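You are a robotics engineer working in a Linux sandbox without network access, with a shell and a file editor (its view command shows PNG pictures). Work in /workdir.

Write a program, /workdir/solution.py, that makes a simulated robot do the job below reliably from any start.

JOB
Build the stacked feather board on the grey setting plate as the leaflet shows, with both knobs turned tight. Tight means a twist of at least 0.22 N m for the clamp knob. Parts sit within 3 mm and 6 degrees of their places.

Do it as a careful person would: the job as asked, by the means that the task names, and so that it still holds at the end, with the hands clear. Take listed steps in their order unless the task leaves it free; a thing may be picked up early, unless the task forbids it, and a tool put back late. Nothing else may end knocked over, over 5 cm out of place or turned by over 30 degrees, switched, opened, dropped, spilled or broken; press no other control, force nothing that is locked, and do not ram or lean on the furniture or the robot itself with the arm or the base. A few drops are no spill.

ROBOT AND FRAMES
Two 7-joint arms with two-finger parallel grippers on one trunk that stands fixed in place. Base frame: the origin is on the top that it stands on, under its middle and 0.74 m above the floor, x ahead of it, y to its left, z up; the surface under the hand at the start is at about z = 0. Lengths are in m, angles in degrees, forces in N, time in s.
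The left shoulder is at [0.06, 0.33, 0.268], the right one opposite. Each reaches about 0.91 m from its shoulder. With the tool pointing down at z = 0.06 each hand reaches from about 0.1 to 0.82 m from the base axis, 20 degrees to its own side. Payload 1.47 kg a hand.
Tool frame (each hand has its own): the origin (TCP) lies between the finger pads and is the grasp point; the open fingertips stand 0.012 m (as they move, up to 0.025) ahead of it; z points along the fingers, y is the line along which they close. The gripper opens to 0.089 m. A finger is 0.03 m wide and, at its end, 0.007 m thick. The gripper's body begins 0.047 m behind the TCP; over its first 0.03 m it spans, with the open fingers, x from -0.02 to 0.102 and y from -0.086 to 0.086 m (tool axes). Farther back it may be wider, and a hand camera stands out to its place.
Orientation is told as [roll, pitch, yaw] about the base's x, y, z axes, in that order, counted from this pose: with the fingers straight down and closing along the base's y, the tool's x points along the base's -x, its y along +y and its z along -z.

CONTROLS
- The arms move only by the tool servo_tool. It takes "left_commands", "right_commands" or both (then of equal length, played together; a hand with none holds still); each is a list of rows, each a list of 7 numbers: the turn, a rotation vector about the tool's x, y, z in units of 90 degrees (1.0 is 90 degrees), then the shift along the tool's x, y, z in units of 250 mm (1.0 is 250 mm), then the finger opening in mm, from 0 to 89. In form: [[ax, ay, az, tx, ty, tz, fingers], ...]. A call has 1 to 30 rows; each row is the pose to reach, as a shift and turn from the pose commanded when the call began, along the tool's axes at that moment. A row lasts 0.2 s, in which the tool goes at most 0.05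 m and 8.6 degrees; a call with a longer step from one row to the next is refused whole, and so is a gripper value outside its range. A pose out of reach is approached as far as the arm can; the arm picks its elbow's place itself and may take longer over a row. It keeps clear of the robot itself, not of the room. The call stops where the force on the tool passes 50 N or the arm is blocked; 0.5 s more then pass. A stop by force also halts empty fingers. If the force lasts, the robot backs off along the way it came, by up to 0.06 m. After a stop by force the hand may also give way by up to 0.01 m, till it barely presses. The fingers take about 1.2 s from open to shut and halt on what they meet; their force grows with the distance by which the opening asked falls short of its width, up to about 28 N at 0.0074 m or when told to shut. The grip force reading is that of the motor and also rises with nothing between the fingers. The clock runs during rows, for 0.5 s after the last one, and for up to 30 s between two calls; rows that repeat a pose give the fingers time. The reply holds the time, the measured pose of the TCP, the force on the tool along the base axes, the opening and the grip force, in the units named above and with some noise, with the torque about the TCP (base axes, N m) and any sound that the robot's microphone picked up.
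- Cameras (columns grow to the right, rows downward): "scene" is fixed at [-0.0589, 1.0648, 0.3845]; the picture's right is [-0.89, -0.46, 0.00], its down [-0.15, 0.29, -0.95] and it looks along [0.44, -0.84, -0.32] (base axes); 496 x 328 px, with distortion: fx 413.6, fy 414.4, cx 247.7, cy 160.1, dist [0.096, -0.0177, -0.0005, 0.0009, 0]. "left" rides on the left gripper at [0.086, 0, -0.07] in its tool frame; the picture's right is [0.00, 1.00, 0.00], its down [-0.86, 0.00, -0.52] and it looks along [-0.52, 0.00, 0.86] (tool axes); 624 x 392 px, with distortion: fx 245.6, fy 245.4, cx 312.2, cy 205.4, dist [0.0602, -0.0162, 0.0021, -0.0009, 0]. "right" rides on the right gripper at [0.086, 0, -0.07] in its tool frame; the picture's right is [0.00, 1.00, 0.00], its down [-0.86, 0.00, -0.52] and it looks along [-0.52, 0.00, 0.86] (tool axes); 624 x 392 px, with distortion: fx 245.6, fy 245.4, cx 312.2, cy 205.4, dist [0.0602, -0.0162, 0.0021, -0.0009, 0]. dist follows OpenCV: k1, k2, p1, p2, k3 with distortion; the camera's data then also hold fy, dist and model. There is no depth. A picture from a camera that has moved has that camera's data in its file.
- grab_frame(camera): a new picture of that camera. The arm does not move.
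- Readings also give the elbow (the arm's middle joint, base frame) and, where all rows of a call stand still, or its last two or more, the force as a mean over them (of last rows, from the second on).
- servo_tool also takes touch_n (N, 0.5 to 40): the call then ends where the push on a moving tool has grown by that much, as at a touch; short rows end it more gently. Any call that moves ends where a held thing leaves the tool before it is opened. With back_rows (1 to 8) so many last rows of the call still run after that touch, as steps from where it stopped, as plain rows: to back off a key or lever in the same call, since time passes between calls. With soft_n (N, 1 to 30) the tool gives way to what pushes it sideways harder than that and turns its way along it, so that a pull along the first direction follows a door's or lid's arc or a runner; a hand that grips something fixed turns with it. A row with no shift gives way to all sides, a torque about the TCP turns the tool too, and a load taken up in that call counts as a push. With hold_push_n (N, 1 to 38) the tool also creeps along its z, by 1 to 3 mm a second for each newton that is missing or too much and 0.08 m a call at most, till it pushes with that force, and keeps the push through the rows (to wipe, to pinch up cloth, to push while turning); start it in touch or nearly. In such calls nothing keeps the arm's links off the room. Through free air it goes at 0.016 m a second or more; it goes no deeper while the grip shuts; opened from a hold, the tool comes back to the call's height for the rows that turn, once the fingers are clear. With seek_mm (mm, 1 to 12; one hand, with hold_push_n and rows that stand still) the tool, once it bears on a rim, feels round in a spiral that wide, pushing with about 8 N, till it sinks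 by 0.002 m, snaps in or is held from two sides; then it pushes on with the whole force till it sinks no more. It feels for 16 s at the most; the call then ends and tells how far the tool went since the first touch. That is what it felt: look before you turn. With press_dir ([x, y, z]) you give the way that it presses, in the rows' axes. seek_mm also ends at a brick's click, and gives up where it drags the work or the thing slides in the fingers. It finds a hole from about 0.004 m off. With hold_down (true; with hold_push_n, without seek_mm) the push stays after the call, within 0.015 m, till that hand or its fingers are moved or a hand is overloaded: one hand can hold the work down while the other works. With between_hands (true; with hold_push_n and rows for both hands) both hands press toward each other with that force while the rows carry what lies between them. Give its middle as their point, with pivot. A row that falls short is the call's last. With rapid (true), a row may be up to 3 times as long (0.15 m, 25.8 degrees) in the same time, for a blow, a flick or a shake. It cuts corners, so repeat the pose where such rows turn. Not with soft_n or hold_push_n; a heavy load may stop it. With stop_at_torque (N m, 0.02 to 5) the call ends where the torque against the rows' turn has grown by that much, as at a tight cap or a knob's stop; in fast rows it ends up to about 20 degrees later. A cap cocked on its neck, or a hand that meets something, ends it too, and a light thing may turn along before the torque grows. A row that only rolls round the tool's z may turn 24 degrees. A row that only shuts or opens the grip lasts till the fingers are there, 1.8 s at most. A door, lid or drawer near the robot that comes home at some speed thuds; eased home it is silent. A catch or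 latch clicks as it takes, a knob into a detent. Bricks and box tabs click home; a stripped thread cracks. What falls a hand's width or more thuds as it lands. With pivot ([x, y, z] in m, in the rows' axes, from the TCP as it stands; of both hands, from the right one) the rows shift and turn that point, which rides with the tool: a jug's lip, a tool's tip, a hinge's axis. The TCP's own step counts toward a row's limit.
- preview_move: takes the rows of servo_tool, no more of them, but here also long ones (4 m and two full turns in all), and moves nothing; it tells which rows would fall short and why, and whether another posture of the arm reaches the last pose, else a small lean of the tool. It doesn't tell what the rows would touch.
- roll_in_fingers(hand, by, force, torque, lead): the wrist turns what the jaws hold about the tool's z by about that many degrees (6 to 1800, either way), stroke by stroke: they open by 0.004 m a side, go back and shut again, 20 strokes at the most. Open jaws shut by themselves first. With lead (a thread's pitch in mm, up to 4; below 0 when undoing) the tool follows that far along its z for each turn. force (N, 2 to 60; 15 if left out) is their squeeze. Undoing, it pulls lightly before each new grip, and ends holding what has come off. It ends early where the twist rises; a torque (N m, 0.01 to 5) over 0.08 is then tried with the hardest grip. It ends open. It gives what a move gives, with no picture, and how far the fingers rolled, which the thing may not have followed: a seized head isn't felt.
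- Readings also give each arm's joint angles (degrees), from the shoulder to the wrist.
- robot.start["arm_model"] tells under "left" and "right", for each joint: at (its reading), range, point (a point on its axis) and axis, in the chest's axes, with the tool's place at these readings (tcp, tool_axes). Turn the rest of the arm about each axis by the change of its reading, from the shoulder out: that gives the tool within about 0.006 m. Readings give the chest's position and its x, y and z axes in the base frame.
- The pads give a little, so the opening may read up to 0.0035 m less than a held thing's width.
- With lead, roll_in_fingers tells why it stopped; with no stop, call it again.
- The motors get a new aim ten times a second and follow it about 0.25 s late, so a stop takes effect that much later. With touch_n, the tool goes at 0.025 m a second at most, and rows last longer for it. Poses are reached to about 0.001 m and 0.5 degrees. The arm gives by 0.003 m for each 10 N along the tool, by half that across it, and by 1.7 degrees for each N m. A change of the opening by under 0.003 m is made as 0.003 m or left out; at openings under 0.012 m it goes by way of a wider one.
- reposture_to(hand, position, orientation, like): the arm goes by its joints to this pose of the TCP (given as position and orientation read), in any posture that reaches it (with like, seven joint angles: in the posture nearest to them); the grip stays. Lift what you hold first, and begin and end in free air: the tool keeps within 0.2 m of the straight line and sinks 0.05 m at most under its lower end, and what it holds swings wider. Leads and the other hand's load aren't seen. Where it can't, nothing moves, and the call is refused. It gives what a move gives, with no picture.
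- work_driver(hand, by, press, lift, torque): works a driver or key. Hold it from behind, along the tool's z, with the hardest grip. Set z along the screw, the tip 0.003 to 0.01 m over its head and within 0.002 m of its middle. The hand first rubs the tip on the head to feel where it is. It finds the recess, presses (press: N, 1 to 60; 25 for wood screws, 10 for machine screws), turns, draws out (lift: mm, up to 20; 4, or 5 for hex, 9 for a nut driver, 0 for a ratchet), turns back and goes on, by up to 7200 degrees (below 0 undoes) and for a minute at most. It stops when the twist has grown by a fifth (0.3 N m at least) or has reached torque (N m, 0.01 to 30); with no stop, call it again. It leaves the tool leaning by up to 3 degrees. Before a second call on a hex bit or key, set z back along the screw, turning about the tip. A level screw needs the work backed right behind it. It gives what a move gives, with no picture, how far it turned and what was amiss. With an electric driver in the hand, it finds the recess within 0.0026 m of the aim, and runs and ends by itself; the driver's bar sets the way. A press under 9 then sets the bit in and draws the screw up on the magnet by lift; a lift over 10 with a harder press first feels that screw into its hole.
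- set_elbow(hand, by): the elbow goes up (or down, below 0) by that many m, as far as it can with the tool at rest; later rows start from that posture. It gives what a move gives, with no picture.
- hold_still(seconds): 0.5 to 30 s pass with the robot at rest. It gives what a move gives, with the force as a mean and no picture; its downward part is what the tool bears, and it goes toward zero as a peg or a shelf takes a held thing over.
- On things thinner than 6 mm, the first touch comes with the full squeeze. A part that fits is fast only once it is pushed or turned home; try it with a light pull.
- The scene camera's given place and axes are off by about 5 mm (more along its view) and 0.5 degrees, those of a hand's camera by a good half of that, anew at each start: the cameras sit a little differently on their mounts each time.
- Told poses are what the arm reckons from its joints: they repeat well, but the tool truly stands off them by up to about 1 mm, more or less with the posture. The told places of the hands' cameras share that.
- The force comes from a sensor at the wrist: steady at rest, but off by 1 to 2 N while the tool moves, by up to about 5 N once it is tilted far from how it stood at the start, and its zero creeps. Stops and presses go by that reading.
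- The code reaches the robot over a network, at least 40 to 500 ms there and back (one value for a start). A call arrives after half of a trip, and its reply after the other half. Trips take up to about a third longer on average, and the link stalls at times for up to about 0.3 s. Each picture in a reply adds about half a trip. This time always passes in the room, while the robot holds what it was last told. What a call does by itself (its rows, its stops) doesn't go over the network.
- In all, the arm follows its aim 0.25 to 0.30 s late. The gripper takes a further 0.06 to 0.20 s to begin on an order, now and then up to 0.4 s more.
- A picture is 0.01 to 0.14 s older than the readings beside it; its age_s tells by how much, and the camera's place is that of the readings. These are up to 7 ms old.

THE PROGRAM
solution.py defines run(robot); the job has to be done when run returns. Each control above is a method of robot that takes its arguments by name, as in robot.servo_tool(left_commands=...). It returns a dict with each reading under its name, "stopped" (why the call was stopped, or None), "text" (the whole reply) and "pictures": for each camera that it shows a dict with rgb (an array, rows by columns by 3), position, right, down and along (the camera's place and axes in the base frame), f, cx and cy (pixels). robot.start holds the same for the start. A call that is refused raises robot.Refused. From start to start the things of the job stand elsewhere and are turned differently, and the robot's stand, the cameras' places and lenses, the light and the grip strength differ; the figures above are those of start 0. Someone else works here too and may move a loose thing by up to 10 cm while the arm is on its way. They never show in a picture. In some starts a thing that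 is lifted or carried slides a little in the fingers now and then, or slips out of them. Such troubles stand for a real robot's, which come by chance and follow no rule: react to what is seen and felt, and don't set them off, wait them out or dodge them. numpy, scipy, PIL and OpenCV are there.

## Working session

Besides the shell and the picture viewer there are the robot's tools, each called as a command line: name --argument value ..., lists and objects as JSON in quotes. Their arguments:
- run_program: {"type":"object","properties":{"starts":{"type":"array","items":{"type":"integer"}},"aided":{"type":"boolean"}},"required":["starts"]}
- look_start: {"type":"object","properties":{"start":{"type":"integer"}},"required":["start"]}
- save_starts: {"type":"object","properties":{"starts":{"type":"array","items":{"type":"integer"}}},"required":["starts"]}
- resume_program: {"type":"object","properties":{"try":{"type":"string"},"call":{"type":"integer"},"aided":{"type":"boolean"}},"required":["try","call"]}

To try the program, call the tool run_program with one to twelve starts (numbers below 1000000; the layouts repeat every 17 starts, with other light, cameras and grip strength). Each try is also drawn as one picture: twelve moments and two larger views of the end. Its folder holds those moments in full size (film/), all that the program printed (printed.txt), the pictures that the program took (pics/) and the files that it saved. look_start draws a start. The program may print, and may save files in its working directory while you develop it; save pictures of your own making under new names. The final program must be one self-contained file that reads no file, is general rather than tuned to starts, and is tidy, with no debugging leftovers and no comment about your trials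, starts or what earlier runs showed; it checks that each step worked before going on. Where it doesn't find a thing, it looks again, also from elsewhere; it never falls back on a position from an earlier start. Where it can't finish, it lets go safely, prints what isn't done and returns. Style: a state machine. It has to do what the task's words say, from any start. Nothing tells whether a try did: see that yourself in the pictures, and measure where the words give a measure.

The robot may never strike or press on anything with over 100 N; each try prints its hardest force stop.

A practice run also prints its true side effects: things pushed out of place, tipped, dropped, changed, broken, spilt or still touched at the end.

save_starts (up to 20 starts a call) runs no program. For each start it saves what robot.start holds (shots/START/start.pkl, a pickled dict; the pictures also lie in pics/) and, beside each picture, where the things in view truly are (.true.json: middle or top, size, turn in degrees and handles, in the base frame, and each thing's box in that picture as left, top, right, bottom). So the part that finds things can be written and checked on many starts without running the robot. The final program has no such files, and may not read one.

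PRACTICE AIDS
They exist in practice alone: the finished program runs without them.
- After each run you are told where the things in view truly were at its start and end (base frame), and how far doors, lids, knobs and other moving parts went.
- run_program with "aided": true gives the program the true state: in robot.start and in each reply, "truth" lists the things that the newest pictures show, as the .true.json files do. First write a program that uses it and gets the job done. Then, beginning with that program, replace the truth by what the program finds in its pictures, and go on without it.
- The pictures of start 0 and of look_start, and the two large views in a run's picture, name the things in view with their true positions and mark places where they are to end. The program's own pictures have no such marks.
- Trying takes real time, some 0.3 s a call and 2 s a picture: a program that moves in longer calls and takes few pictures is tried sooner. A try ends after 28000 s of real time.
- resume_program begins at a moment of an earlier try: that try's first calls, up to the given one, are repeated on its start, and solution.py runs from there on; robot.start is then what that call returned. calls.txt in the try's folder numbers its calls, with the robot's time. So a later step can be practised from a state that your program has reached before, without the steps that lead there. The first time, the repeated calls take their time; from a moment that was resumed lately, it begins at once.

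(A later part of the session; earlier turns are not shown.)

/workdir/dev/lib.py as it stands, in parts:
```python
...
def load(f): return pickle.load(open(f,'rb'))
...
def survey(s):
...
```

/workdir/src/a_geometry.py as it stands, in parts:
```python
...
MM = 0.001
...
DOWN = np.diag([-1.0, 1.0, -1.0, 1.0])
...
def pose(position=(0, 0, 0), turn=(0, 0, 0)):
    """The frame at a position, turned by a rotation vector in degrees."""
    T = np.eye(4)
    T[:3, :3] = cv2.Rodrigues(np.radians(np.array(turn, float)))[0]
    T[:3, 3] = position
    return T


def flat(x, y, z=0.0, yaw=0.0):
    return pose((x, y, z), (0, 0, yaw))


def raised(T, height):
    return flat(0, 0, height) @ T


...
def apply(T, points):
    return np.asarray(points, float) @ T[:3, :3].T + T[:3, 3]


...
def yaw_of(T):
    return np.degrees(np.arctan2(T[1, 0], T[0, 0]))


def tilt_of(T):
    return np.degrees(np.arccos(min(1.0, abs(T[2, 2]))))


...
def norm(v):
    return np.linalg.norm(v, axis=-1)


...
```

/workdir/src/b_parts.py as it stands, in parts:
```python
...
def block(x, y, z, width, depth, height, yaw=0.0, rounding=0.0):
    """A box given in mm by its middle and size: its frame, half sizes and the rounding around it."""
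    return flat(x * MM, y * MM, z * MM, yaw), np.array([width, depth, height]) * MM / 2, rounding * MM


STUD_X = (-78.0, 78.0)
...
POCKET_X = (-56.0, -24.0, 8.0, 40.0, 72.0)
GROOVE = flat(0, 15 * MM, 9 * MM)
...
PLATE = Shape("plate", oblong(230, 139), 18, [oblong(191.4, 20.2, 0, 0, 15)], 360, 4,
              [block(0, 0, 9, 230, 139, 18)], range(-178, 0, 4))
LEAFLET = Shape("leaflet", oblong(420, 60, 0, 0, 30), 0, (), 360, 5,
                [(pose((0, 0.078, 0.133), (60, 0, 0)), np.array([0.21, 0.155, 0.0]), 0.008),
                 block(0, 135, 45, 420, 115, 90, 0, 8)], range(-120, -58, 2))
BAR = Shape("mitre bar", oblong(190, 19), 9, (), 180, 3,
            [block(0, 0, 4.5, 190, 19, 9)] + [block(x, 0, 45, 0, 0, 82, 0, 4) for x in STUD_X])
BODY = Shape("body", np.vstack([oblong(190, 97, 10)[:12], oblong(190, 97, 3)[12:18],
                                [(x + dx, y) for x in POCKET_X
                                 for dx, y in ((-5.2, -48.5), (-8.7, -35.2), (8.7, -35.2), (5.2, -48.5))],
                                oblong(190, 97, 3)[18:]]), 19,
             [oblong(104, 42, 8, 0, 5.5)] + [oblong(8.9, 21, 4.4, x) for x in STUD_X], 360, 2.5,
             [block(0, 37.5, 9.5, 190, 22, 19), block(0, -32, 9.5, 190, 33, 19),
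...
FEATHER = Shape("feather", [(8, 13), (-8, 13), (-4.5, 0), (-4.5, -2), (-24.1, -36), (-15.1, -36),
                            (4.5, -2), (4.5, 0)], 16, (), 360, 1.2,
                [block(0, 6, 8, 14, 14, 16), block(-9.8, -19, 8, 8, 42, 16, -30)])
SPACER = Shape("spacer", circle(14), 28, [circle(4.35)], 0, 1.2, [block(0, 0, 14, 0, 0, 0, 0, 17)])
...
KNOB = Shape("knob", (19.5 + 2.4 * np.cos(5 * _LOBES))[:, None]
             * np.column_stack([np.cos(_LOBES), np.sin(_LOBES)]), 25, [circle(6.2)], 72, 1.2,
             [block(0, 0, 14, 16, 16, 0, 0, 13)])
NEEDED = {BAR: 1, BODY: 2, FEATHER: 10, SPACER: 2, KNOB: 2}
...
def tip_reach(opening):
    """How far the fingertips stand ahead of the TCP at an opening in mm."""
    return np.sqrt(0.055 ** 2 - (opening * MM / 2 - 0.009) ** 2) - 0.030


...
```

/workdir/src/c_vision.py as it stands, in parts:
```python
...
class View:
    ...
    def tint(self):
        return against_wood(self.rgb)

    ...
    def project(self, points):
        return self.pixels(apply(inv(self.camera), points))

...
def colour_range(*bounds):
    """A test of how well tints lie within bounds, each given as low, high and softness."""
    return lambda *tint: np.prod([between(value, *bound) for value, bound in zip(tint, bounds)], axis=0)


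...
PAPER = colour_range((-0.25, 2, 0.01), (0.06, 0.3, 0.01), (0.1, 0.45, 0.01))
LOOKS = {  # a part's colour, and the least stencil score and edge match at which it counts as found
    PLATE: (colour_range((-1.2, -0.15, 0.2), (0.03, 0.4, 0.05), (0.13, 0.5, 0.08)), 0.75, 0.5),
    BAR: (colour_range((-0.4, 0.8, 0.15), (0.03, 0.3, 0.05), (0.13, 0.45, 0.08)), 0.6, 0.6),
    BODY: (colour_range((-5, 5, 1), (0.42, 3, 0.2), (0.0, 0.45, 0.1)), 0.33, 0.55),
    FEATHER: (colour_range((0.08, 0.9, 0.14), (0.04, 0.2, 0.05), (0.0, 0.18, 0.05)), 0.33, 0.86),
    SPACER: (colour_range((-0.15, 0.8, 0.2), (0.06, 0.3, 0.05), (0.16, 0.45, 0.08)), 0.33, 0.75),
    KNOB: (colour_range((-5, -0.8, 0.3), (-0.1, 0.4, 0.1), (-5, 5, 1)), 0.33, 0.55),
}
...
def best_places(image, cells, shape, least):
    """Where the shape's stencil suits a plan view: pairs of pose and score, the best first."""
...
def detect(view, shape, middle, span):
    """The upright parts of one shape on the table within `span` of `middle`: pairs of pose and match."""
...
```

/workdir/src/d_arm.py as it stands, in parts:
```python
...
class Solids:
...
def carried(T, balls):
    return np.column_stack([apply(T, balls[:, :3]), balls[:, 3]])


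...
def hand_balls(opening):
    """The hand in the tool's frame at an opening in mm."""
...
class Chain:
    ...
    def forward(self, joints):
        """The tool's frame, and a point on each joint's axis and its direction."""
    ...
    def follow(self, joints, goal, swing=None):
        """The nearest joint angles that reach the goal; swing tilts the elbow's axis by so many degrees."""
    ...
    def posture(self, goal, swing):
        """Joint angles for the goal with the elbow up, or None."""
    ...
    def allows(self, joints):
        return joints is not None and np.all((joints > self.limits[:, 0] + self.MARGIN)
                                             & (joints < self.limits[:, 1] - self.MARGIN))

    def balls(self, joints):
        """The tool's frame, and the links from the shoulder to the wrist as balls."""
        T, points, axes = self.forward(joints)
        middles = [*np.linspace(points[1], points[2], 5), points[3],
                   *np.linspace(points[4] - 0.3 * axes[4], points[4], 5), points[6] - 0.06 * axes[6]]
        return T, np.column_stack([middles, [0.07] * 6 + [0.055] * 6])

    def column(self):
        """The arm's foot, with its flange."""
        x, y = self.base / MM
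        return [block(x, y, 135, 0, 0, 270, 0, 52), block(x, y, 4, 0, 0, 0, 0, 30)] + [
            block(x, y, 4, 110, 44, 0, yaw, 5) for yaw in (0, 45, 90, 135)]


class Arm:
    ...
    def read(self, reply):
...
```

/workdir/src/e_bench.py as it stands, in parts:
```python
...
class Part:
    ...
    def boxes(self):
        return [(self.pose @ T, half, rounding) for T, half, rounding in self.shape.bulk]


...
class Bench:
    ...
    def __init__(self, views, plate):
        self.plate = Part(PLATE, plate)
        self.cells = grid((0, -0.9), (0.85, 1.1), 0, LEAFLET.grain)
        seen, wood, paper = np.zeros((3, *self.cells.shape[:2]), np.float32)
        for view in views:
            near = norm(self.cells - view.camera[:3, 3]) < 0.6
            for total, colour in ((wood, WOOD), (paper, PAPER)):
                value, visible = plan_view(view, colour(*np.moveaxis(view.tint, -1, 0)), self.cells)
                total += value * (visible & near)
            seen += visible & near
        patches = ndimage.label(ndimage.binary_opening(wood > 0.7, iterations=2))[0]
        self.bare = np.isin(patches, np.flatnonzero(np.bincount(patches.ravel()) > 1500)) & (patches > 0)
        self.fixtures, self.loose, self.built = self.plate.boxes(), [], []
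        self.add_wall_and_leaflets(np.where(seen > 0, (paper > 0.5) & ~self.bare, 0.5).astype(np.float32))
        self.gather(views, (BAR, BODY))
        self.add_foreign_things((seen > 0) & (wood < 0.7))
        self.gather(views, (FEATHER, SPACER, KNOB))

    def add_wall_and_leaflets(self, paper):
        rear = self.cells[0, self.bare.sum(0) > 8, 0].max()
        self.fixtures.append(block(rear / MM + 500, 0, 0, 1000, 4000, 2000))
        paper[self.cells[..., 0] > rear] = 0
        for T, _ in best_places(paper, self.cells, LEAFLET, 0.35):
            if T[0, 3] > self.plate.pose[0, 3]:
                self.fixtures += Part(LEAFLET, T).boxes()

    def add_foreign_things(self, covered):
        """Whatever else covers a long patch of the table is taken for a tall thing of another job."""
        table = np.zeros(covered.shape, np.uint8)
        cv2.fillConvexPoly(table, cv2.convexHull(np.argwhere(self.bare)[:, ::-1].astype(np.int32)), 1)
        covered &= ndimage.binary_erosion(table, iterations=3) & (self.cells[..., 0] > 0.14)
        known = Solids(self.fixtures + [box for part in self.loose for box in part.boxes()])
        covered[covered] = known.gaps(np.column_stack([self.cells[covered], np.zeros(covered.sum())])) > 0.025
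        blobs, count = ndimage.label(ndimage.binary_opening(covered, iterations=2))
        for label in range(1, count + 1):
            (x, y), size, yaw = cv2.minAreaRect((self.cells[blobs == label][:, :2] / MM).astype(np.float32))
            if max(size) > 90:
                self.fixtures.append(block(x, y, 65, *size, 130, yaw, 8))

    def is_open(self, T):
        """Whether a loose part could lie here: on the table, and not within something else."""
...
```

View /workdir/v/a.png

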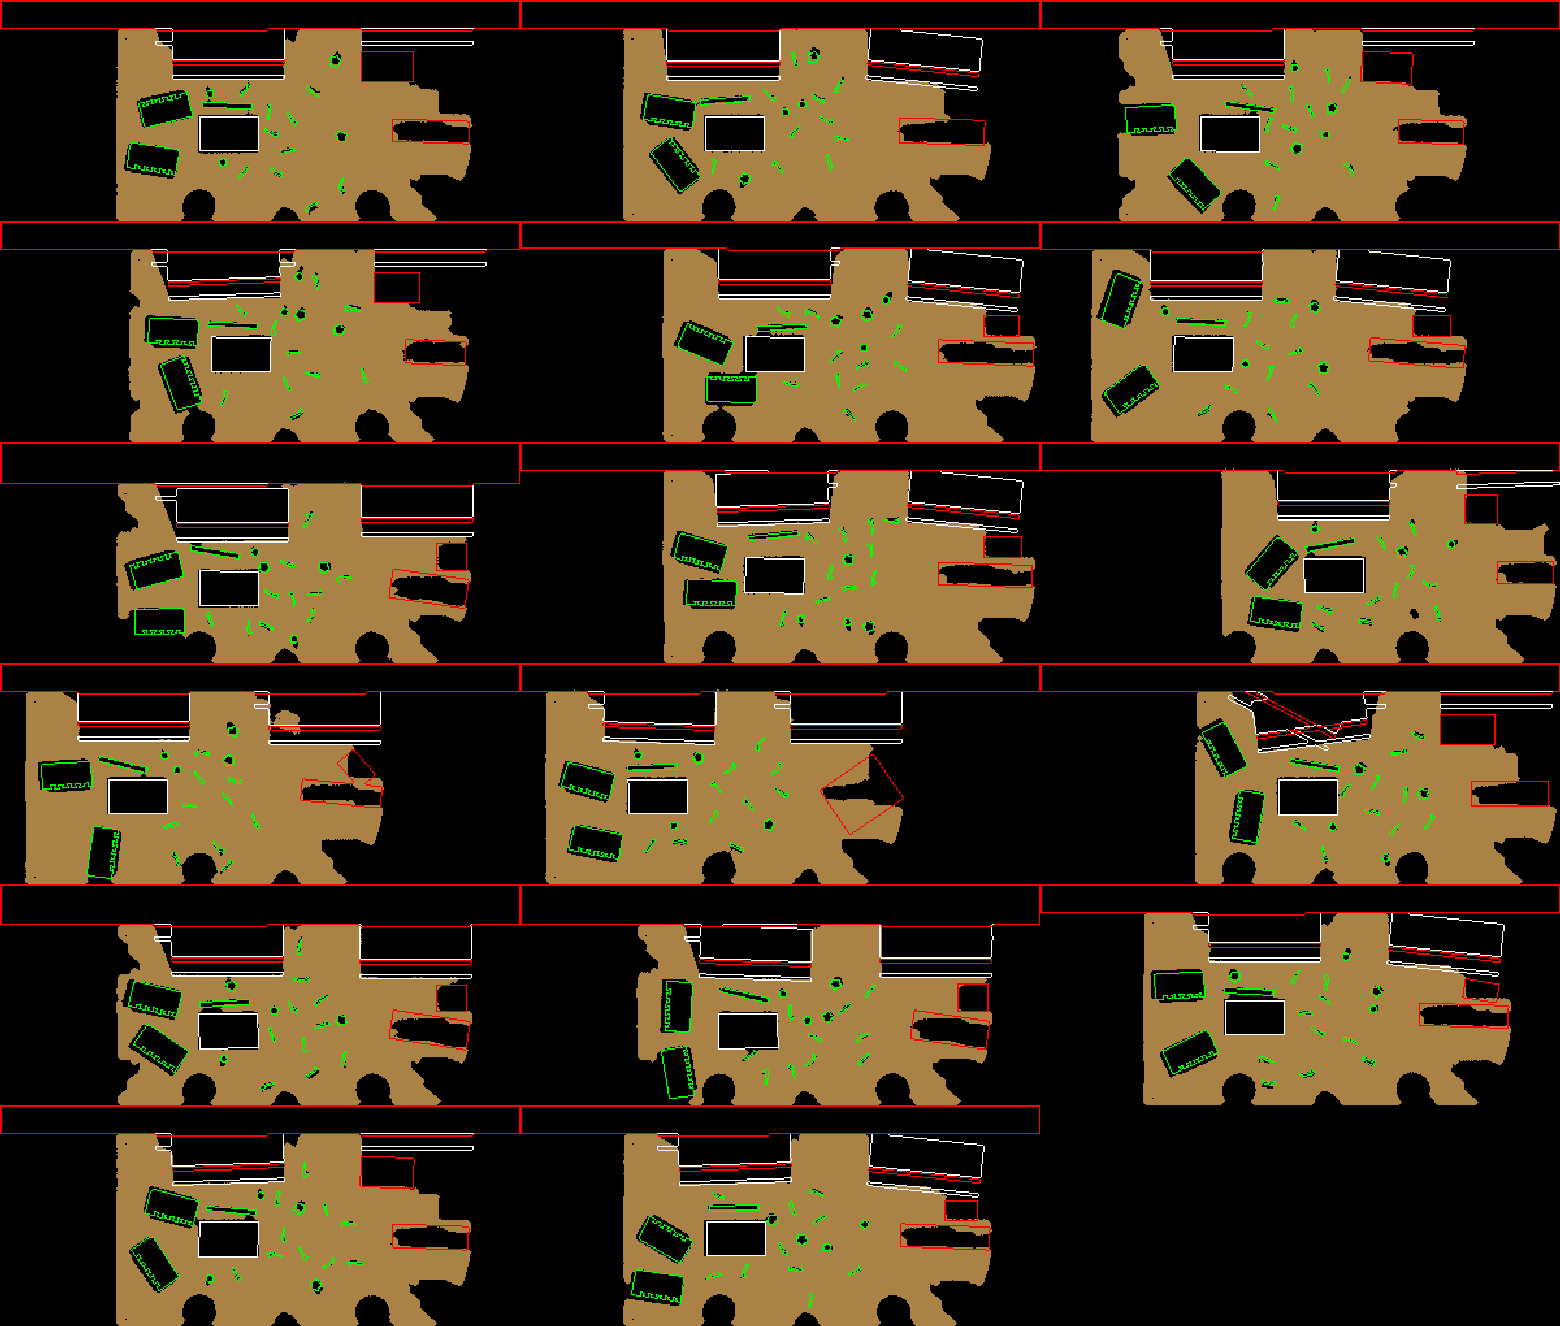

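```bash
cd /workdir; python - <<'E'
s=open('src/e_bench.py').read()
s=s.replace("self.add_wall_and_leaflets(np.where(seen > 0, (paper > 0.5) & ~self.bare, 0.5).astype(np.float32))",
"self.add_wall_and_leaflets(np.where(self.bare, 0, np.where(paper > 0.5, 1, 0.8)).astype(np.float32))")
s=s.replace('''        paper[self.cells[..., 0] > rear] = 0
        for T, _ in best_places(paper, self.cells, LEAFLET, 0.35):
            if T[0, 3] > self.plate.pose[0, 3]:
''','''        for T, _ in best_places(paper, self.cells, LEAFLET, 0.22):
            if self.plate.pose[0, 3] + 0.1 < T[0, 3] < rear - 0.1:
''')
s=s.replace('''        for label in range(1, count + 1):
            (x, y), size, yaw = cv2.minAreaRect((self.cells[blobs == label][:, :2] / MM).astype(np.float32))
            if max(size) > 90:
                self.fixtures.append(block(x, y, 65, *size, 130, yaw, 8))
''','''        for label in range(1, count + 1):
            places = self.cells[blobs == label][:, :2] / MM
            if np.ptp(places, axis=0).max() > 90:
                for band in np.array_split(places, 3):
                    self.fixtures.append(block(*(band.min(0) + band.max(0)) / 2, 65, *np.ptp(band, axis=0), 130, 0, 8))
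''')
open('src/e_bench.py','w').write(s)
E
cat > src/f_plan.py <<'E'


# ------------------------------------------------------------------ ways to hold the parts

Grasp = collections.namedtuple("Grasp", "frame width opening cost")
HOVER = 0.17


def grasp(x, y, z, yaw, width, lean, cost=0.0):
    """The fingertips at x, y, z (mm) of a part, the tool leaning about the line along which they close."""
    tip = flat(x * MM, y * MM, (z + 15 * abs(np.sin(np.radians(lean)))) * MM, yaw) @ DOWN @ pose(turn=(0, lean, 0))
    return Grasp(tip @ pose((0, 0, -tip_reach(width))), width, width + 16, cost + abs(lean) / 10)


def knob_grasps(leans):
    """One jaw lies on a lobe and the other across two."""
    return [grasp(1.8 * np.cos(np.radians(lobe)), 1.8 * np.sin(np.radians(lobe)), 9, lobe + side, 40, lean)
            for lobe in range(0, 360, 72) for side in (90, 270) for lean in leans]


def rail_grasps(xs, leans):
    return [grasp(x, y, 5.5, yaw, width, lean, cost + abs(x) / 20) for y, width, cost in ((-32, 33, 0), (37.5, 22, 0.3))
            for yaw in (0, 180) for x in xs for lean in leans]


LEANS = (0, 15, -15, 28, -28, 40, -40)
FITTING_GRASPS = {  # holds in which a part can be fitted
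    BAR: [grasp(-25, 0, 4, 0, 19, 0), grasp(25, 0, 4, 180, 19, 0)],
    BODY: rail_grasps((0, -15, 15), (0,)),
    FEATHER: [grasp(-12.25, -23.2, 4, 240, 7.8, 0), grasp(-13.25, -24.9, 2, 240, 7.8, -12, 2)],
    SPACER: [grasp(0, 0, 10, yaw, 28, 0) for yaw in range(0, 360, 30)],
    KNOB: knob_grasps((0,)),
}
SHIFTING_GRASPS = {  # holds in which a part can be put elsewhere on the table
    BAR: [grasp(side * 25, 0, 2, 90 + side * 90, 19, lean) for side in (1, -1) for lean in (0, 12)],
    BODY: rail_grasps((0, -25, 25), LEANS[:5]),
    FEATHER: [grasp(x, y, 2.5, yaw + turn, width, lean, cost)
              for x, y, yaw, width, cost in ((-12.25, -23.2, 240, 7.8, 0), (-10, -11.5, -12, 51, 1.5))
              for turn in (0, 180) for lean in LEANS],
    SPACER: [grasp(0, 0, 6, yaw, 28, lean) for yaw in range(0, 360, 30) for lean in LEANS],
    KNOB: knob_grasps(LEANS),
}


def load_balls(shape, in_hand):
    """A held part as balls in the tool's frame."""
    corners = np.array(list(itertools.product((-1, 0, 1), (-1, 1), (-1, 1))))
    return np.vstack([np.column_stack([apply(in_hand @ T, corners * half), np.full(len(corners), rounding + 0.008)])
                      for T, half, rounding in shape.bulk])


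# ------------------------------------------------------------------ planning moves

Reach = collections.namedtuple("Reach", "goal hover joints gap")


class Planner:
    """Finds postures and routes for one arm among given boxes."""

    def __init__(self, chain, boxes):
        self.chain, self.room, self.room_and_foot = chain, Solids(boxes), Solids(boxes + chain.column())

    def hand_gap(self, T, balls):
        balls = carried(T, balls)
        above_table = (balls[:, 2] - balls[:, 3])[balls[:, 3] > 0.01].min()
        return min(self.room_and_foot.gap(balls), above_table)

    def links_clear(self, joints):
        return self.chain.allows(joints) and self.room.gap(self.chain.balls(joints)[1]) > 0.005

    def stance(self, goal, above=()):
        """Joint angles at the last of the poses `above`, from which the tool can go through them to the goal."""
        for swing in (0, 15, -15, 30, -30, 45, -45):
            joints = self.chain.posture(goal, swing)
            for T in above:
                joints = self.chain.follow(joints, T) if self.links_clear(joints) else None
            if self.links_clear(joints):
                return joints
        return None

    def reach(self, goal, opening, least=0.003):
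        """A straight way down to the goal with the fingers at this opening, or None."""
        height = max(HOVER - goal[2, 3], 0.06)
        gap = min(self.hand_gap(raised(goal, share * height), hand_balls(opening))
                  for share in (0, 0.05, 0.1, 0.2, 0.35, 0.5, 0.75, 1))
        above = [raised(goal, share * height) for share in (0.25, 0.5, 0.75, 1)]
        joints = self.stance(goal, above) if gap > least else None
        return None if joints is None else Reach(goal, above[-1], joints, gap)

    def route(self, start, end, balls):
        """The joint angles to stop at on a clear way from start to end, or None."""
        def drawn_in(joints):
            T = self.chain.forward(joints)[0]
            out = T[:2, 3] - self.chain.base
            return self.chain.follow(joints, flat(*self.chain.base + out * 0.34 / norm(out), 0.27,
                                                  yaw_of(T @ DOWN)) @ DOWN, 0)

        def gap(joints):
            T, links = self.chain.balls(joints)
            return min(self.hand_gap(T, balls), self.room.gap(links))

        least = min(0.02, gap(start), gap(end)) - 0.004
        for via in ([], [(start + end) / 2], [start], [end], [start, end]):
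            stops = [start, *map(drawn_in, via), end]
            if all(map(self.chain.allows, stops[1:-1])) and all(
                    gap(joints) > least for a, b in zip(stops, stops[1:]) for joints in np.linspace(a, b, 20)):
                return stops[1:]
        return None
E
cd dev; OMP_NUM_THREADS=1 OPENBLAS_NUM_THREADS=1 python testbench.py | grep -E "n=1[0-6]"; cat > t2.py <<'E'
from lib import *
d,arms,truth=survey(8)
LOOKS[KNOB]=(LOOKS[KNOB][0],0.1,0.1)
ims=[]
for w in d['views']:
    v=w['view']
    if w['tag']=='survey' and w['hand']=='right':
        c=detect(v,KNOB,np.array([0.191,-0.337]),0.03); print([(T[:2,3],m) for T,m in c])
        u=v.project(np.array([0.191,-0.337,0.025])); print(u, v.tint[int(u[1])%392-8,int(u[0])%624])
E
python t2.py
```

```text
   n=16 median err [1.3  0.39] t=11
[(array([ 0.199, -0.305]), np.float64(0.3888888888888889))]
[239.062 324.77 ] [-1.328  0.1    0.134]
[]
[222.772 261.337] [-0.316  0.143  0.253]
[(array([ 0.197, -0.324]), np.float64(0.35555555555555557)), (array([ 0.216, -0.321]), np.float64(0.2722222222222222)), (array([ 0.169, -0.316]), np.float64(0.16666666666666666))]
[198.816 165.101] [-0.785  0.055  0.01 ]
[]
[152.441  -7.623] [-1.7    0.036  0.148]
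```

View /workdir/v/a.png

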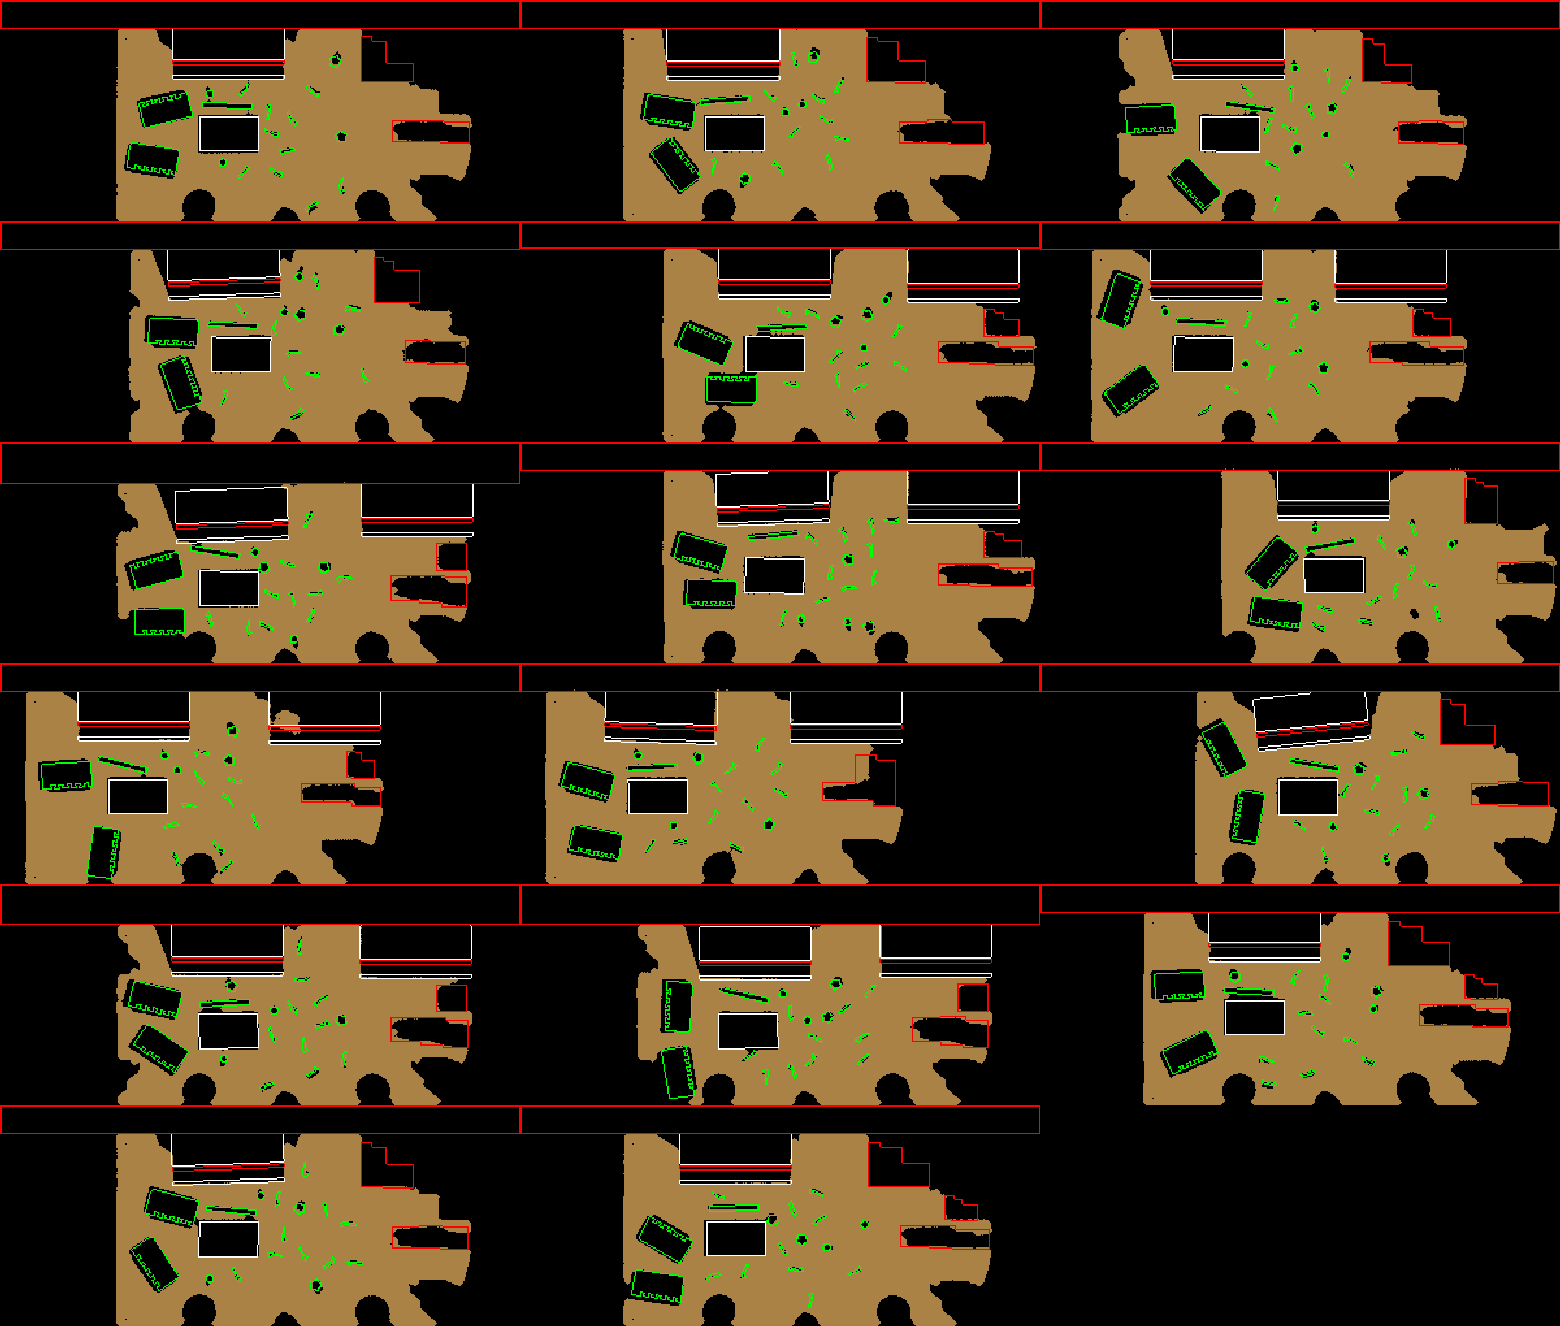

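```bash
cd /workdir; python - <<'E'
s=open('src/e_bench.py').read()
s=s.replace("LEAFLET, 0.22)","LEAFLET, 0.13)")
open('src/e_bench.py','w').write(s)
s=open('src/c_vision.py').read()
s=s.replace('''    KNOB: (colour_range((-5, -0.8, 0.3), (-0.1, 0.4, 0.1), (-5, 5, 1)), 0.33, 0.55),''','''    KNOB: (lambda *tint: np.maximum(BLACK(*tint), GREY(*tint)), 0.33, 0.55),''')
s=s.replace('''    PLATE: (colour_range((-1.2, -0.15, 0.2), (0.03, 0.4, 0.05), (0.13, 0.5, 0.08)), 0.75, 0.5),''','''    PLATE: (GREY, 0.75, 0.5),''')
s=s.replace('''LOOKS = {''','''GREY = colour_range((-1.2, -0.1, 0.2), (0.03, 0.4, 0.05), (0.13, 0.5, 0.08))
BLACK = colour_range((-5, -0.8, 0.3), (-0.1, 0.4, 0.1))
LOOKS = {''')
open('src/c_vision.py','w').write(s)
E
cd dev; OMP_NUM_THREADS=1 OPENBLAS_NUM_THREADS=1 python testbench.py | grep -E "n=1[0-6]|odd"; python - <<'E'
import pickle,numpy as np
for s in range(17):
    b=pickle.load(open(f'bench{s}.pkl','rb'))
    print(s,[(np.round(T[:2,3],2).tolist(),round(np.degrees(np.arctan2(T[1,0],T[0,0])))) for T,h,r in b['fixtures'] if abs(h[1]-0.155)<1e-6])
E
cat > testplan.py <<'E'
from lib import *
from multiprocessing import Pool
SN={s.name:s for s in NEEDED}
def one(s):
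    t0=time.time(); d,arms,truth=survey(s); b=load(f'bench{s}.pkl'); out=[]
    loose=[Part(SN[n],T) for n,T in b['loose']]; built=[]; P=b['plate']@GROOVE
    steps=[(BAR,P)]
    for z in (9,56):
        B=P@flat(0,0,z*MM); steps+=[(BODY,B)]+[(FEATHER,B@flat(x*MM,-48.8*MM,3*MM)) for x in POCKET_X]
        steps+=[(SPACER if z==9 else KNOB,B@flat(x*MM,0,(19 if z==9 else 33)*MM)) for x in STUD_X]
    crew=[a for a in arms.values() if norm(a.chain.base-P[:2,3])<0.7]
    line=''
    for sh,T in steps:
        def pl(a,ex): return Planner(a.chain,b['fixtures']+[x for p in loose+built if p is not ex for x in p.boxes()]+[x for o in arms.values() if o is not a for x in o.chain.column()])
        places={}
        for a in crew:
            p=pl(a,None)
            for k,g in enumerate(FITTING_GRASPS[sh]):
                for yaw in ({360:[0],180:[0,180]}.get(sh.period,range(0,360,30))):
                    r=p.reach(T@flat(0,0,0,yaw)@g.frame,g.width+6,0.0015)
                    if r: places[a.hand,k]=r; break
        got=None
        for (h,k),r in sorted(places.items(),key=lambda kv:FITTING_GRASPS[sh][kv[0][1]].cost):
            g=FITTING_GRASPS[sh][k]
            for part in loose:
                if part.shape is sh and not got and pl(arms[h],part).reach(part.pose@g.frame,g.opening): got=(h[0]+('' if g.cost<1 else '*'),part)
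            if got: break
        if not places: out.append(f'   NO PLACE {sh.name} {T[:3,3]}')
        if not got:
            for g in sorted(SHIFTING_GRASPS[sh],key=lambda g:g.cost):
                for a in crew:
                    for part in loose:
                        if part.shape is sh and not got:
                            r=pl(a,part).reach(part.pose@g.frame,g.opening)
                            if r: got=('X',part); out.append(f'   shift {sh.name} {part.pose[:2,3]} {a.hand} w{g.width} lean {tilt_of(g.frame):.0f} gap {r.gap*1000:.0f} {r.joints.round()}')
                if got: break
        if not got:
            part=[p for p in loose if p.shape is sh][0]; out.append(f'   NO PICK {sh.name} {[p.pose[:2,3] for p in loose if p.shape is sh]}'); got=('!',part)
        line+=got[0]; loose.remove(got[1]); built.append(Part(sh,T if sh is not KNOB else raised(T,-0.014)))
    return s,line,out,time.time()-t0
if __name__=='__main__':
    with Pool(2) as p:
        for s,line,out,t in p.imap(one,[int(a) for a in sys.argv[1:]] or range(17)):
            print(s,line,round(t)); [print(o) for o in out]
E
OMP_NUM_THREADS=1 OPENBLAS_NUM_THREADS=1 python testplan.py
```

```text
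   odd feather [ 0.532 -0.086] 0.006 1
   odd knob [ 0.487 -0.056] 0.159 33
   odd knob [ 0.367 -0.145] 0.229 4
   odd knob [ 0.438 -0.127] 0.263 18
   odd knob [ 0.463 -0.114] 0.129 25
   odd knob [ 0.434 -0.193] 0.544 18
   odd knob [ 0.157 -0.114] 0.303 32
0 [([0.63, 0.22], -90)]
1 [([0.62, 0.32], -90), ([0.62, 0.32], -90)]
2 [([0.63, 0.38], -90)]
3 [([0.63, 0.24], -88)]
4 [([0.63, 0.12], -90), ([0.62, -0.6], -90)]
5 [([0.63, 0.46], -90), ([0.62, -0.25], -90)]
6 [([0.57, -0.5], -90), ([0.55, 0.21], -88)]
7 [([0.61, 0.13], -88), ([0.62, -0.6], -90)]
8 [([0.63, -0.03], -90)]
9 [([0.63, 0.59], -90), ([0.62, -0.15], -90)]
10 [([0.62, 0.56], -92), ([0.62, -0.15], -90)]
11 [([0.61, 0.05], -84)]
12 [([0.58, 0.23], -90), ([0.57, -0.5], -90)]
13 [([0.56, 0.2], -90), ([0.57, -0.5], -90)]
14 [([0.63, 0.24], -90)]
15 [([0.63, 0.22], -88)]
16 [([0.63, 0.27], -90)]
0 XllllllrXllllrrlr 2
   NO PLACE mitre bar [0.35  0.22  0.009]
   shift mitre bar [0.441 0.226] right w19 lean 0 gap 7 [ 57.  54.  -0.  46.  -0.  80. -32.]
   shift spacer [0.488 0.292] right w28 lean 15 gap 34 [  57.   54.    1.   50.   -8.   63. -149.]
1 !lllllllllllrrXXr 2
   NO PLACE mitre bar [0.35  0.27  0.009]
   NO PICK mitre bar [array([0.463, 0.311])]
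   shift feather [0.605 0.043] right w51 lean 15 gap 25 [29. 45. -1. 62. 16. 73. 85.]
   shift knob [ 0.628 -0.029] right w40 lean 0 gap 10 [28. 38. -0. 73.  0. 69. 59.]
2 XlllllllXllXXXXll 2
   NO PLACE mitre bar [0.35  0.37  0.009]
   shift mitre bar [0.437 0.291] left w19 lean 12 gap 5 [-91.  44. 111. 137. -54.  77. 131.]
   shift spacer [0.588 0.119] left w28 lean 15 gap 5 [  -7.   19.   37.  109.  -31.   52. -104.]
   shift feather [ 0.572 -0.01 ] left w7.8 lean 15 gap 35 [ 91.  32. -61. 107.  26.  46.  22.]
   shift feather [0.509 0.312] left w7.8 lean 15 gap 29 [-85.  42. 106. 135. -61.  69.  99.]
   shift feather [ 0.532 -0.086] left w7.8 lean 15 gap 10 [103.  45. -75. 105.  54.  55. -26.]
   shift feather [0.082 0.184] left w7.8 lean 28 gap 37 [ 58. -52.  -1. 167.  16.  88.  34.]
3 Xlllllllrl*lrrrrll 2
   NO PLACE mitre bar [0.35  0.17  0.009]
   shift mitre bar [0.448 0.203] left w19 lean 0 gap 14 [-81.  44. 105. 133. -46.  69. 138.]
4 Xlllllllrrllrrrll 2
   NO PLACE mitre bar [0.35  0.119 0.009]
   shift mitre bar [0.44  0.092] left w19 lean 0 gap 4 [-58.  42.  98. 127. -45.  68. 155.]
5 XlllllllllllXXXlX 2
   NO PLACE mitre bar [0.35  0.47  0.009]
   shift mitre bar [0.459 0.478] left w19 lean 12 gap 24 [  63.   40.  -98.  125.   49.   79. -151.]
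   shift feather [0.127 0.453] left w7.8 lean 15 gap 38 [ -38.  -72.  -41.  166.  -24.   88. -110.]
   shift feather [0.114 0.207] left w7.8 lean 28 gap 37 [136. -57. -20. 166. -29.  96. 158.]
   shift feather [0.211 0.373] left w51 lean 15 gap 20 [  41.  -70.  -38.  164.  -31.   97. -163.]
   shift knob [0.515 0.044] left w40 lean 15 gap 43 [ 86.  11. -55. 124.  15.  35. -10.]
6 Xlrrrlllrlrrlr!lr 2
   NO PLACE mitre bar [0.3   0.219 0.009]
   shift mitre bar [0.425 0.272] right w19 lean 0 gap 13 [ 58.  48.   0.  56.   0.  76. 158.]
   NO PICK feather [array([0.182, 0.294])]
7 Xllllllllllllrrll 2
   NO PLACE mitre bar [0.35  0.12  0.009]
   shift mitre bar [0.488 0.122] right w19 lean 0 gap 14 [ 48.  36.  -0.  75.  -0.  68. -48.]
8 XllllllrrrlrrrXlr 3
   NO PLACE mitre bar [ 0.35  -0.03   0.009]
   shift mitre bar [ 0.453 -0.016] right w19 lean 0 gap 12 [ 41.  12.   0. 112.   0.  56. -60.]
   shift feather [ 0.176 -0.43 ] right w7.8 lean 15 gap 35 [-23. -49.  -0. 164.  -8.  79. 153.]
9 XlllllllXllXXXXlX 2
   NO PLACE mitre bar [0.35  0.57  0.009]
   shift mitre bar [0.457 0.624] left w19 lean 0 gap 26 [ 28.  41. -81. 109.  44.  70.   7.]
   shift spacer [0.492 0.465] left w28 lean 15 gap 11 [  77.   44. -104.  136.   61.   58.  118.]
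   shift feather [0.223 0.455] left w7.8 lean 28 gap 16 [-107.  -51.   45.  155.   40.   98.    9.]
   shift feather [0.077 0.213] left w7.8 lean 28 gap 21 [ 45. -56.  21. 165.  18.  98.  -2.]
   shift feather [0.129 0.25 ] left w7.8 lean 40 gap 29 [  24.  -52.  -35.  166.    1.   91. -134.]
   shift feather [0.11  0.425] left w51 lean 28 gap 12 [-136.  -64.   31.  166.   26.  105.   -4.]
   shift knob [0.586 0.202] left w40 lean 15 gap 47 [ 16.   7.  -4. 123.   7.  35. -20.]
10 Xlllllllllll*l*XXlX 2
   NO PLACE mitre bar [0.35  0.57  0.009]
   shift mitre bar [0.447 0.592] left w19 lean 0 gap 7 [ 35.  23. -78. 119.  26.  59.  36.]
   shift feather [0.162 0.469] left w7.8 lean 15 gap 38 [-120.  -61.   47.  156.   36.   92.  163.]
   shift feather [0.134 0.255] left w7.8 lean 40 gap 4 [118. -57. -24. 168. -28. 108.  -9.]
   shift knob [0.483 0.413] left w40 lean 15 gap 40 [  89.   46. -109.  141.   61.   58.  -58.]
11 XlllllllXlllrr*Xlr 2
   NO PLACE mitre bar [0.349 0.07  0.009]
   shift mitre bar [0.456 0.043] left w19 lean 0 gap 25 [-43.  41.  89. 118. -44.  69. 145.]
   shift spacer [ 0.101 -0.23 ] left w28 lean 15 gap 7 [ 122.   33.  -53.   96.   42.   74. -124.]
   shift feather [ 0.562 -0.367] right w7.8 lean 0 gap 33 [ -1.  11.   0. 113.   0.  56. -66.]
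12 Xlrrrlllrlrrll*Xlr 2
   NO PLACE mitre bar [0.3   0.22  0.009]
   shift mitre bar [0.392 0.235] left w19 lean 0 gap 6 [ 83. -51. -62. 145. -46.  72. 143.]
   shift feather [ 0.593 -0.048] right w51 lean 15 gap 9 [ 24.  26.  -2.  94.  18.  56. 100.]
13 Xlrrrlllllrrll!ll 1
   NO PLACE mitre bar [0.3   0.22  0.009]
   shift mitre bar [0.422 0.235] right w19 lean 0 gap 23 [ 58.  54.   0.  46.   0.  80. -19.]
   NO PICK feather [array([0.194, 0.201])]
14 !lllllllrllllrr*lX 2
   NO PLACE mitre bar [0.35  0.27  0.009]
   NO PICK mitre bar [array([0.436, 0.296])]
   shift knob [0.492 0.348] left w40 lean 15 gap 18 [  83.   42. -103.  132.   59.   72. -111.]
15 Xlllllllrllllrr*ll 2
   NO PLACE mitre bar [0.349 0.22  0.009]
   shift mitre bar [0.443 0.211] right w19 lean 0 gap 11 [ 56.  50.   0.  53.  -0.  77. -29.]
16 XlllllllrlllrrXll 2
   NO PLACE mitre bar [0.35  0.27  0.009]
   shift mitre bar [0.453 0.277] right w19 lean 0 gap 19 [ 56.  59.   0.  37.   0.  84. 145.]
   shift feather [0.492 0.327] right w7.8 lean 28 gap 16 [ 67.  56. -20.  55.  23.  44. 168.]
```

```bash
cd /workdir; python - <<'E'
s=open('src/e_bench.py').read()
s=s.replace("LEAFLET, 0.13)","LEAFLET, 0.25)")
s=s.replace("self.add_foreign_things((seen > 0) & (wood < 0.7))","self.add_foreign_things((seen > 0) & (wood < 0.7), paper > 0.5)")
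s=s.replace("def add_foreign_things(self, covered):","def add_foreign_things(self, covered, paper):")
s=s.replace('''                for band in np.array_split(places, 3):
                    self.fixtures.append(block(*(band.min(0) + band.max(0)) / 2, 65, *np.ptp(band, axis=0), 130, 0, 8))
''','''                height = 270 if paper[blobs == label].mean() > 0.3 else 130
                self.fixtures += [block(*(band.min(0) + band.max(0)) / 2, 0, *np.ptp(band, axis=0), 2 * height, 0, 8)
                                  for band in np.array_split(places, 3)]
''')
open('src/e_bench.py','w').write(s)
s=open('src/d_arm.py').read()
s=s.replace('''        middles = [*np.linspace(points[1], points[2], 5), points[3],
                   *np.linspace(points[4] - 0.3 * axes[4], points[4], 5), points[6] - 0.06 * axes[6]]
''','''        forearm = axes[4] * (axes[4] @ (points[4] - points[3]))
        middles = [*np.linspace(points[1], points[2], 5), points[3],
                   *np.linspace(points[4] - forearm, points[4], 5), apply(T, (0, 0, -0.21))]
''')
open('src/d_arm.py','w').write(s)
s=open('dev/testplan.py').read()
s=s.replace("steps=[(BAR,P)]","steps=[(BAR,raised(P,0.0065))]")
open('dev/testplan.py','w').write(s)
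E
cd dev; export OMP_NUM_THREADS=1 OPENBLAS_NUM_THREADS=1; python testbench.py | grep -E "n=1[0-6]"; python testplan.py
```

```text
0 llllllllrlllllllr 1
1 lllllllllllllrXlr 1
   shift feather [0.605 0.043] left w51 lean 15 gap 25 [ 31.  52.  -0.  47.  -8.  93. -31.]
2 lllllllllllllXXll 1
   shift feather [ 0.532 -0.086] left w7.8 lean 0 gap 19 [  21.   31.   27.   88.  -15.   65. -165.]
   shift feather [0.082 0.184] left w7.8 lean 28 gap 37 [ 58. -52.  -1. 167.  16.  88.  34.]
3 llllllllll*lllrrll 2
4 llllllllrrlllrrll 1
5 llllllllllllXXXll 1
   shift feather [0.127 0.453] left w7.8 lean 15 gap 38 [ -38.  -72.  -41.  166.  -24.   88. -110.]
   shift feather [0.114 0.207] left w7.8 lean 28 gap 37 [136. -57. -20. 166. -29.  96. 158.]
   shift feather [0.211 0.373] left w7.8 lean 28 gap 5 [ -31.  -44.   -1.  162.   12.   87. -156.]
6 llrrrlllllrrll!ll 1
   NO PICK feather [array([0.182, 0.294])]
7 lllllllllllllrrll 1
8 llllllllrrlrrrXlr 2
   shift feather [ 0.176 -0.43 ] right w7.8 lean 15 gap 35 [-23. -49.  -0. 164.  -8.  79. 153.]
9 llllllllllll*XXXll 1
   shift feather [0.077 0.213] left w7.8 lean 28 gap 21 [ 45. -56.  21. 165.  18.  98.  -2.]
   shift feather [0.129 0.25 ] left w7.8 lean 40 gap 29 [  24.  -52.  -35.  166.    1.   91. -134.]
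   shift feather [0.11  0.425] left w7.8 lean 40 gap 14 [-36. -42.   1. 164. -11.  96. -16.]
10 lllllllllllll*XXll 1
   shift feather [0.162 0.469] left w7.8 lean 15 gap 38 [ -65.  -41.   -0.  160.    5.   75. -161.]
   shift feather [0.134 0.255] left w7.8 lean 40 gap 4 [118. -57. -24. 168. -28. 108.  -9.]
11 llllllllXlllrr*Xlr 1
   shift spacer [ 0.101 -0.23 ] left w28 lean 15 gap 7 [  81.   22.   -2.   98.   17.   64. -108.]
   shift feather [ 0.562 -0.367] right w7.8 lean 0 gap 33 [ -1.  11.   0. 113.   0.  56. -66.]
12 llrrrlllrlrrllXll 2
   shift feather [ 0.593 -0.048] right w51 lean 15 gap 9 [ 24.  26.  -2.  94.  18.  56. 100.]
13 llrrrlllllrrll!ll 1
   NO PICK feather [array([0.194, 0.201])]
14 lllllllllllllrr*ll 1
15 llllllllrllllllll 1
16 lllllllllllllrrll 1
```

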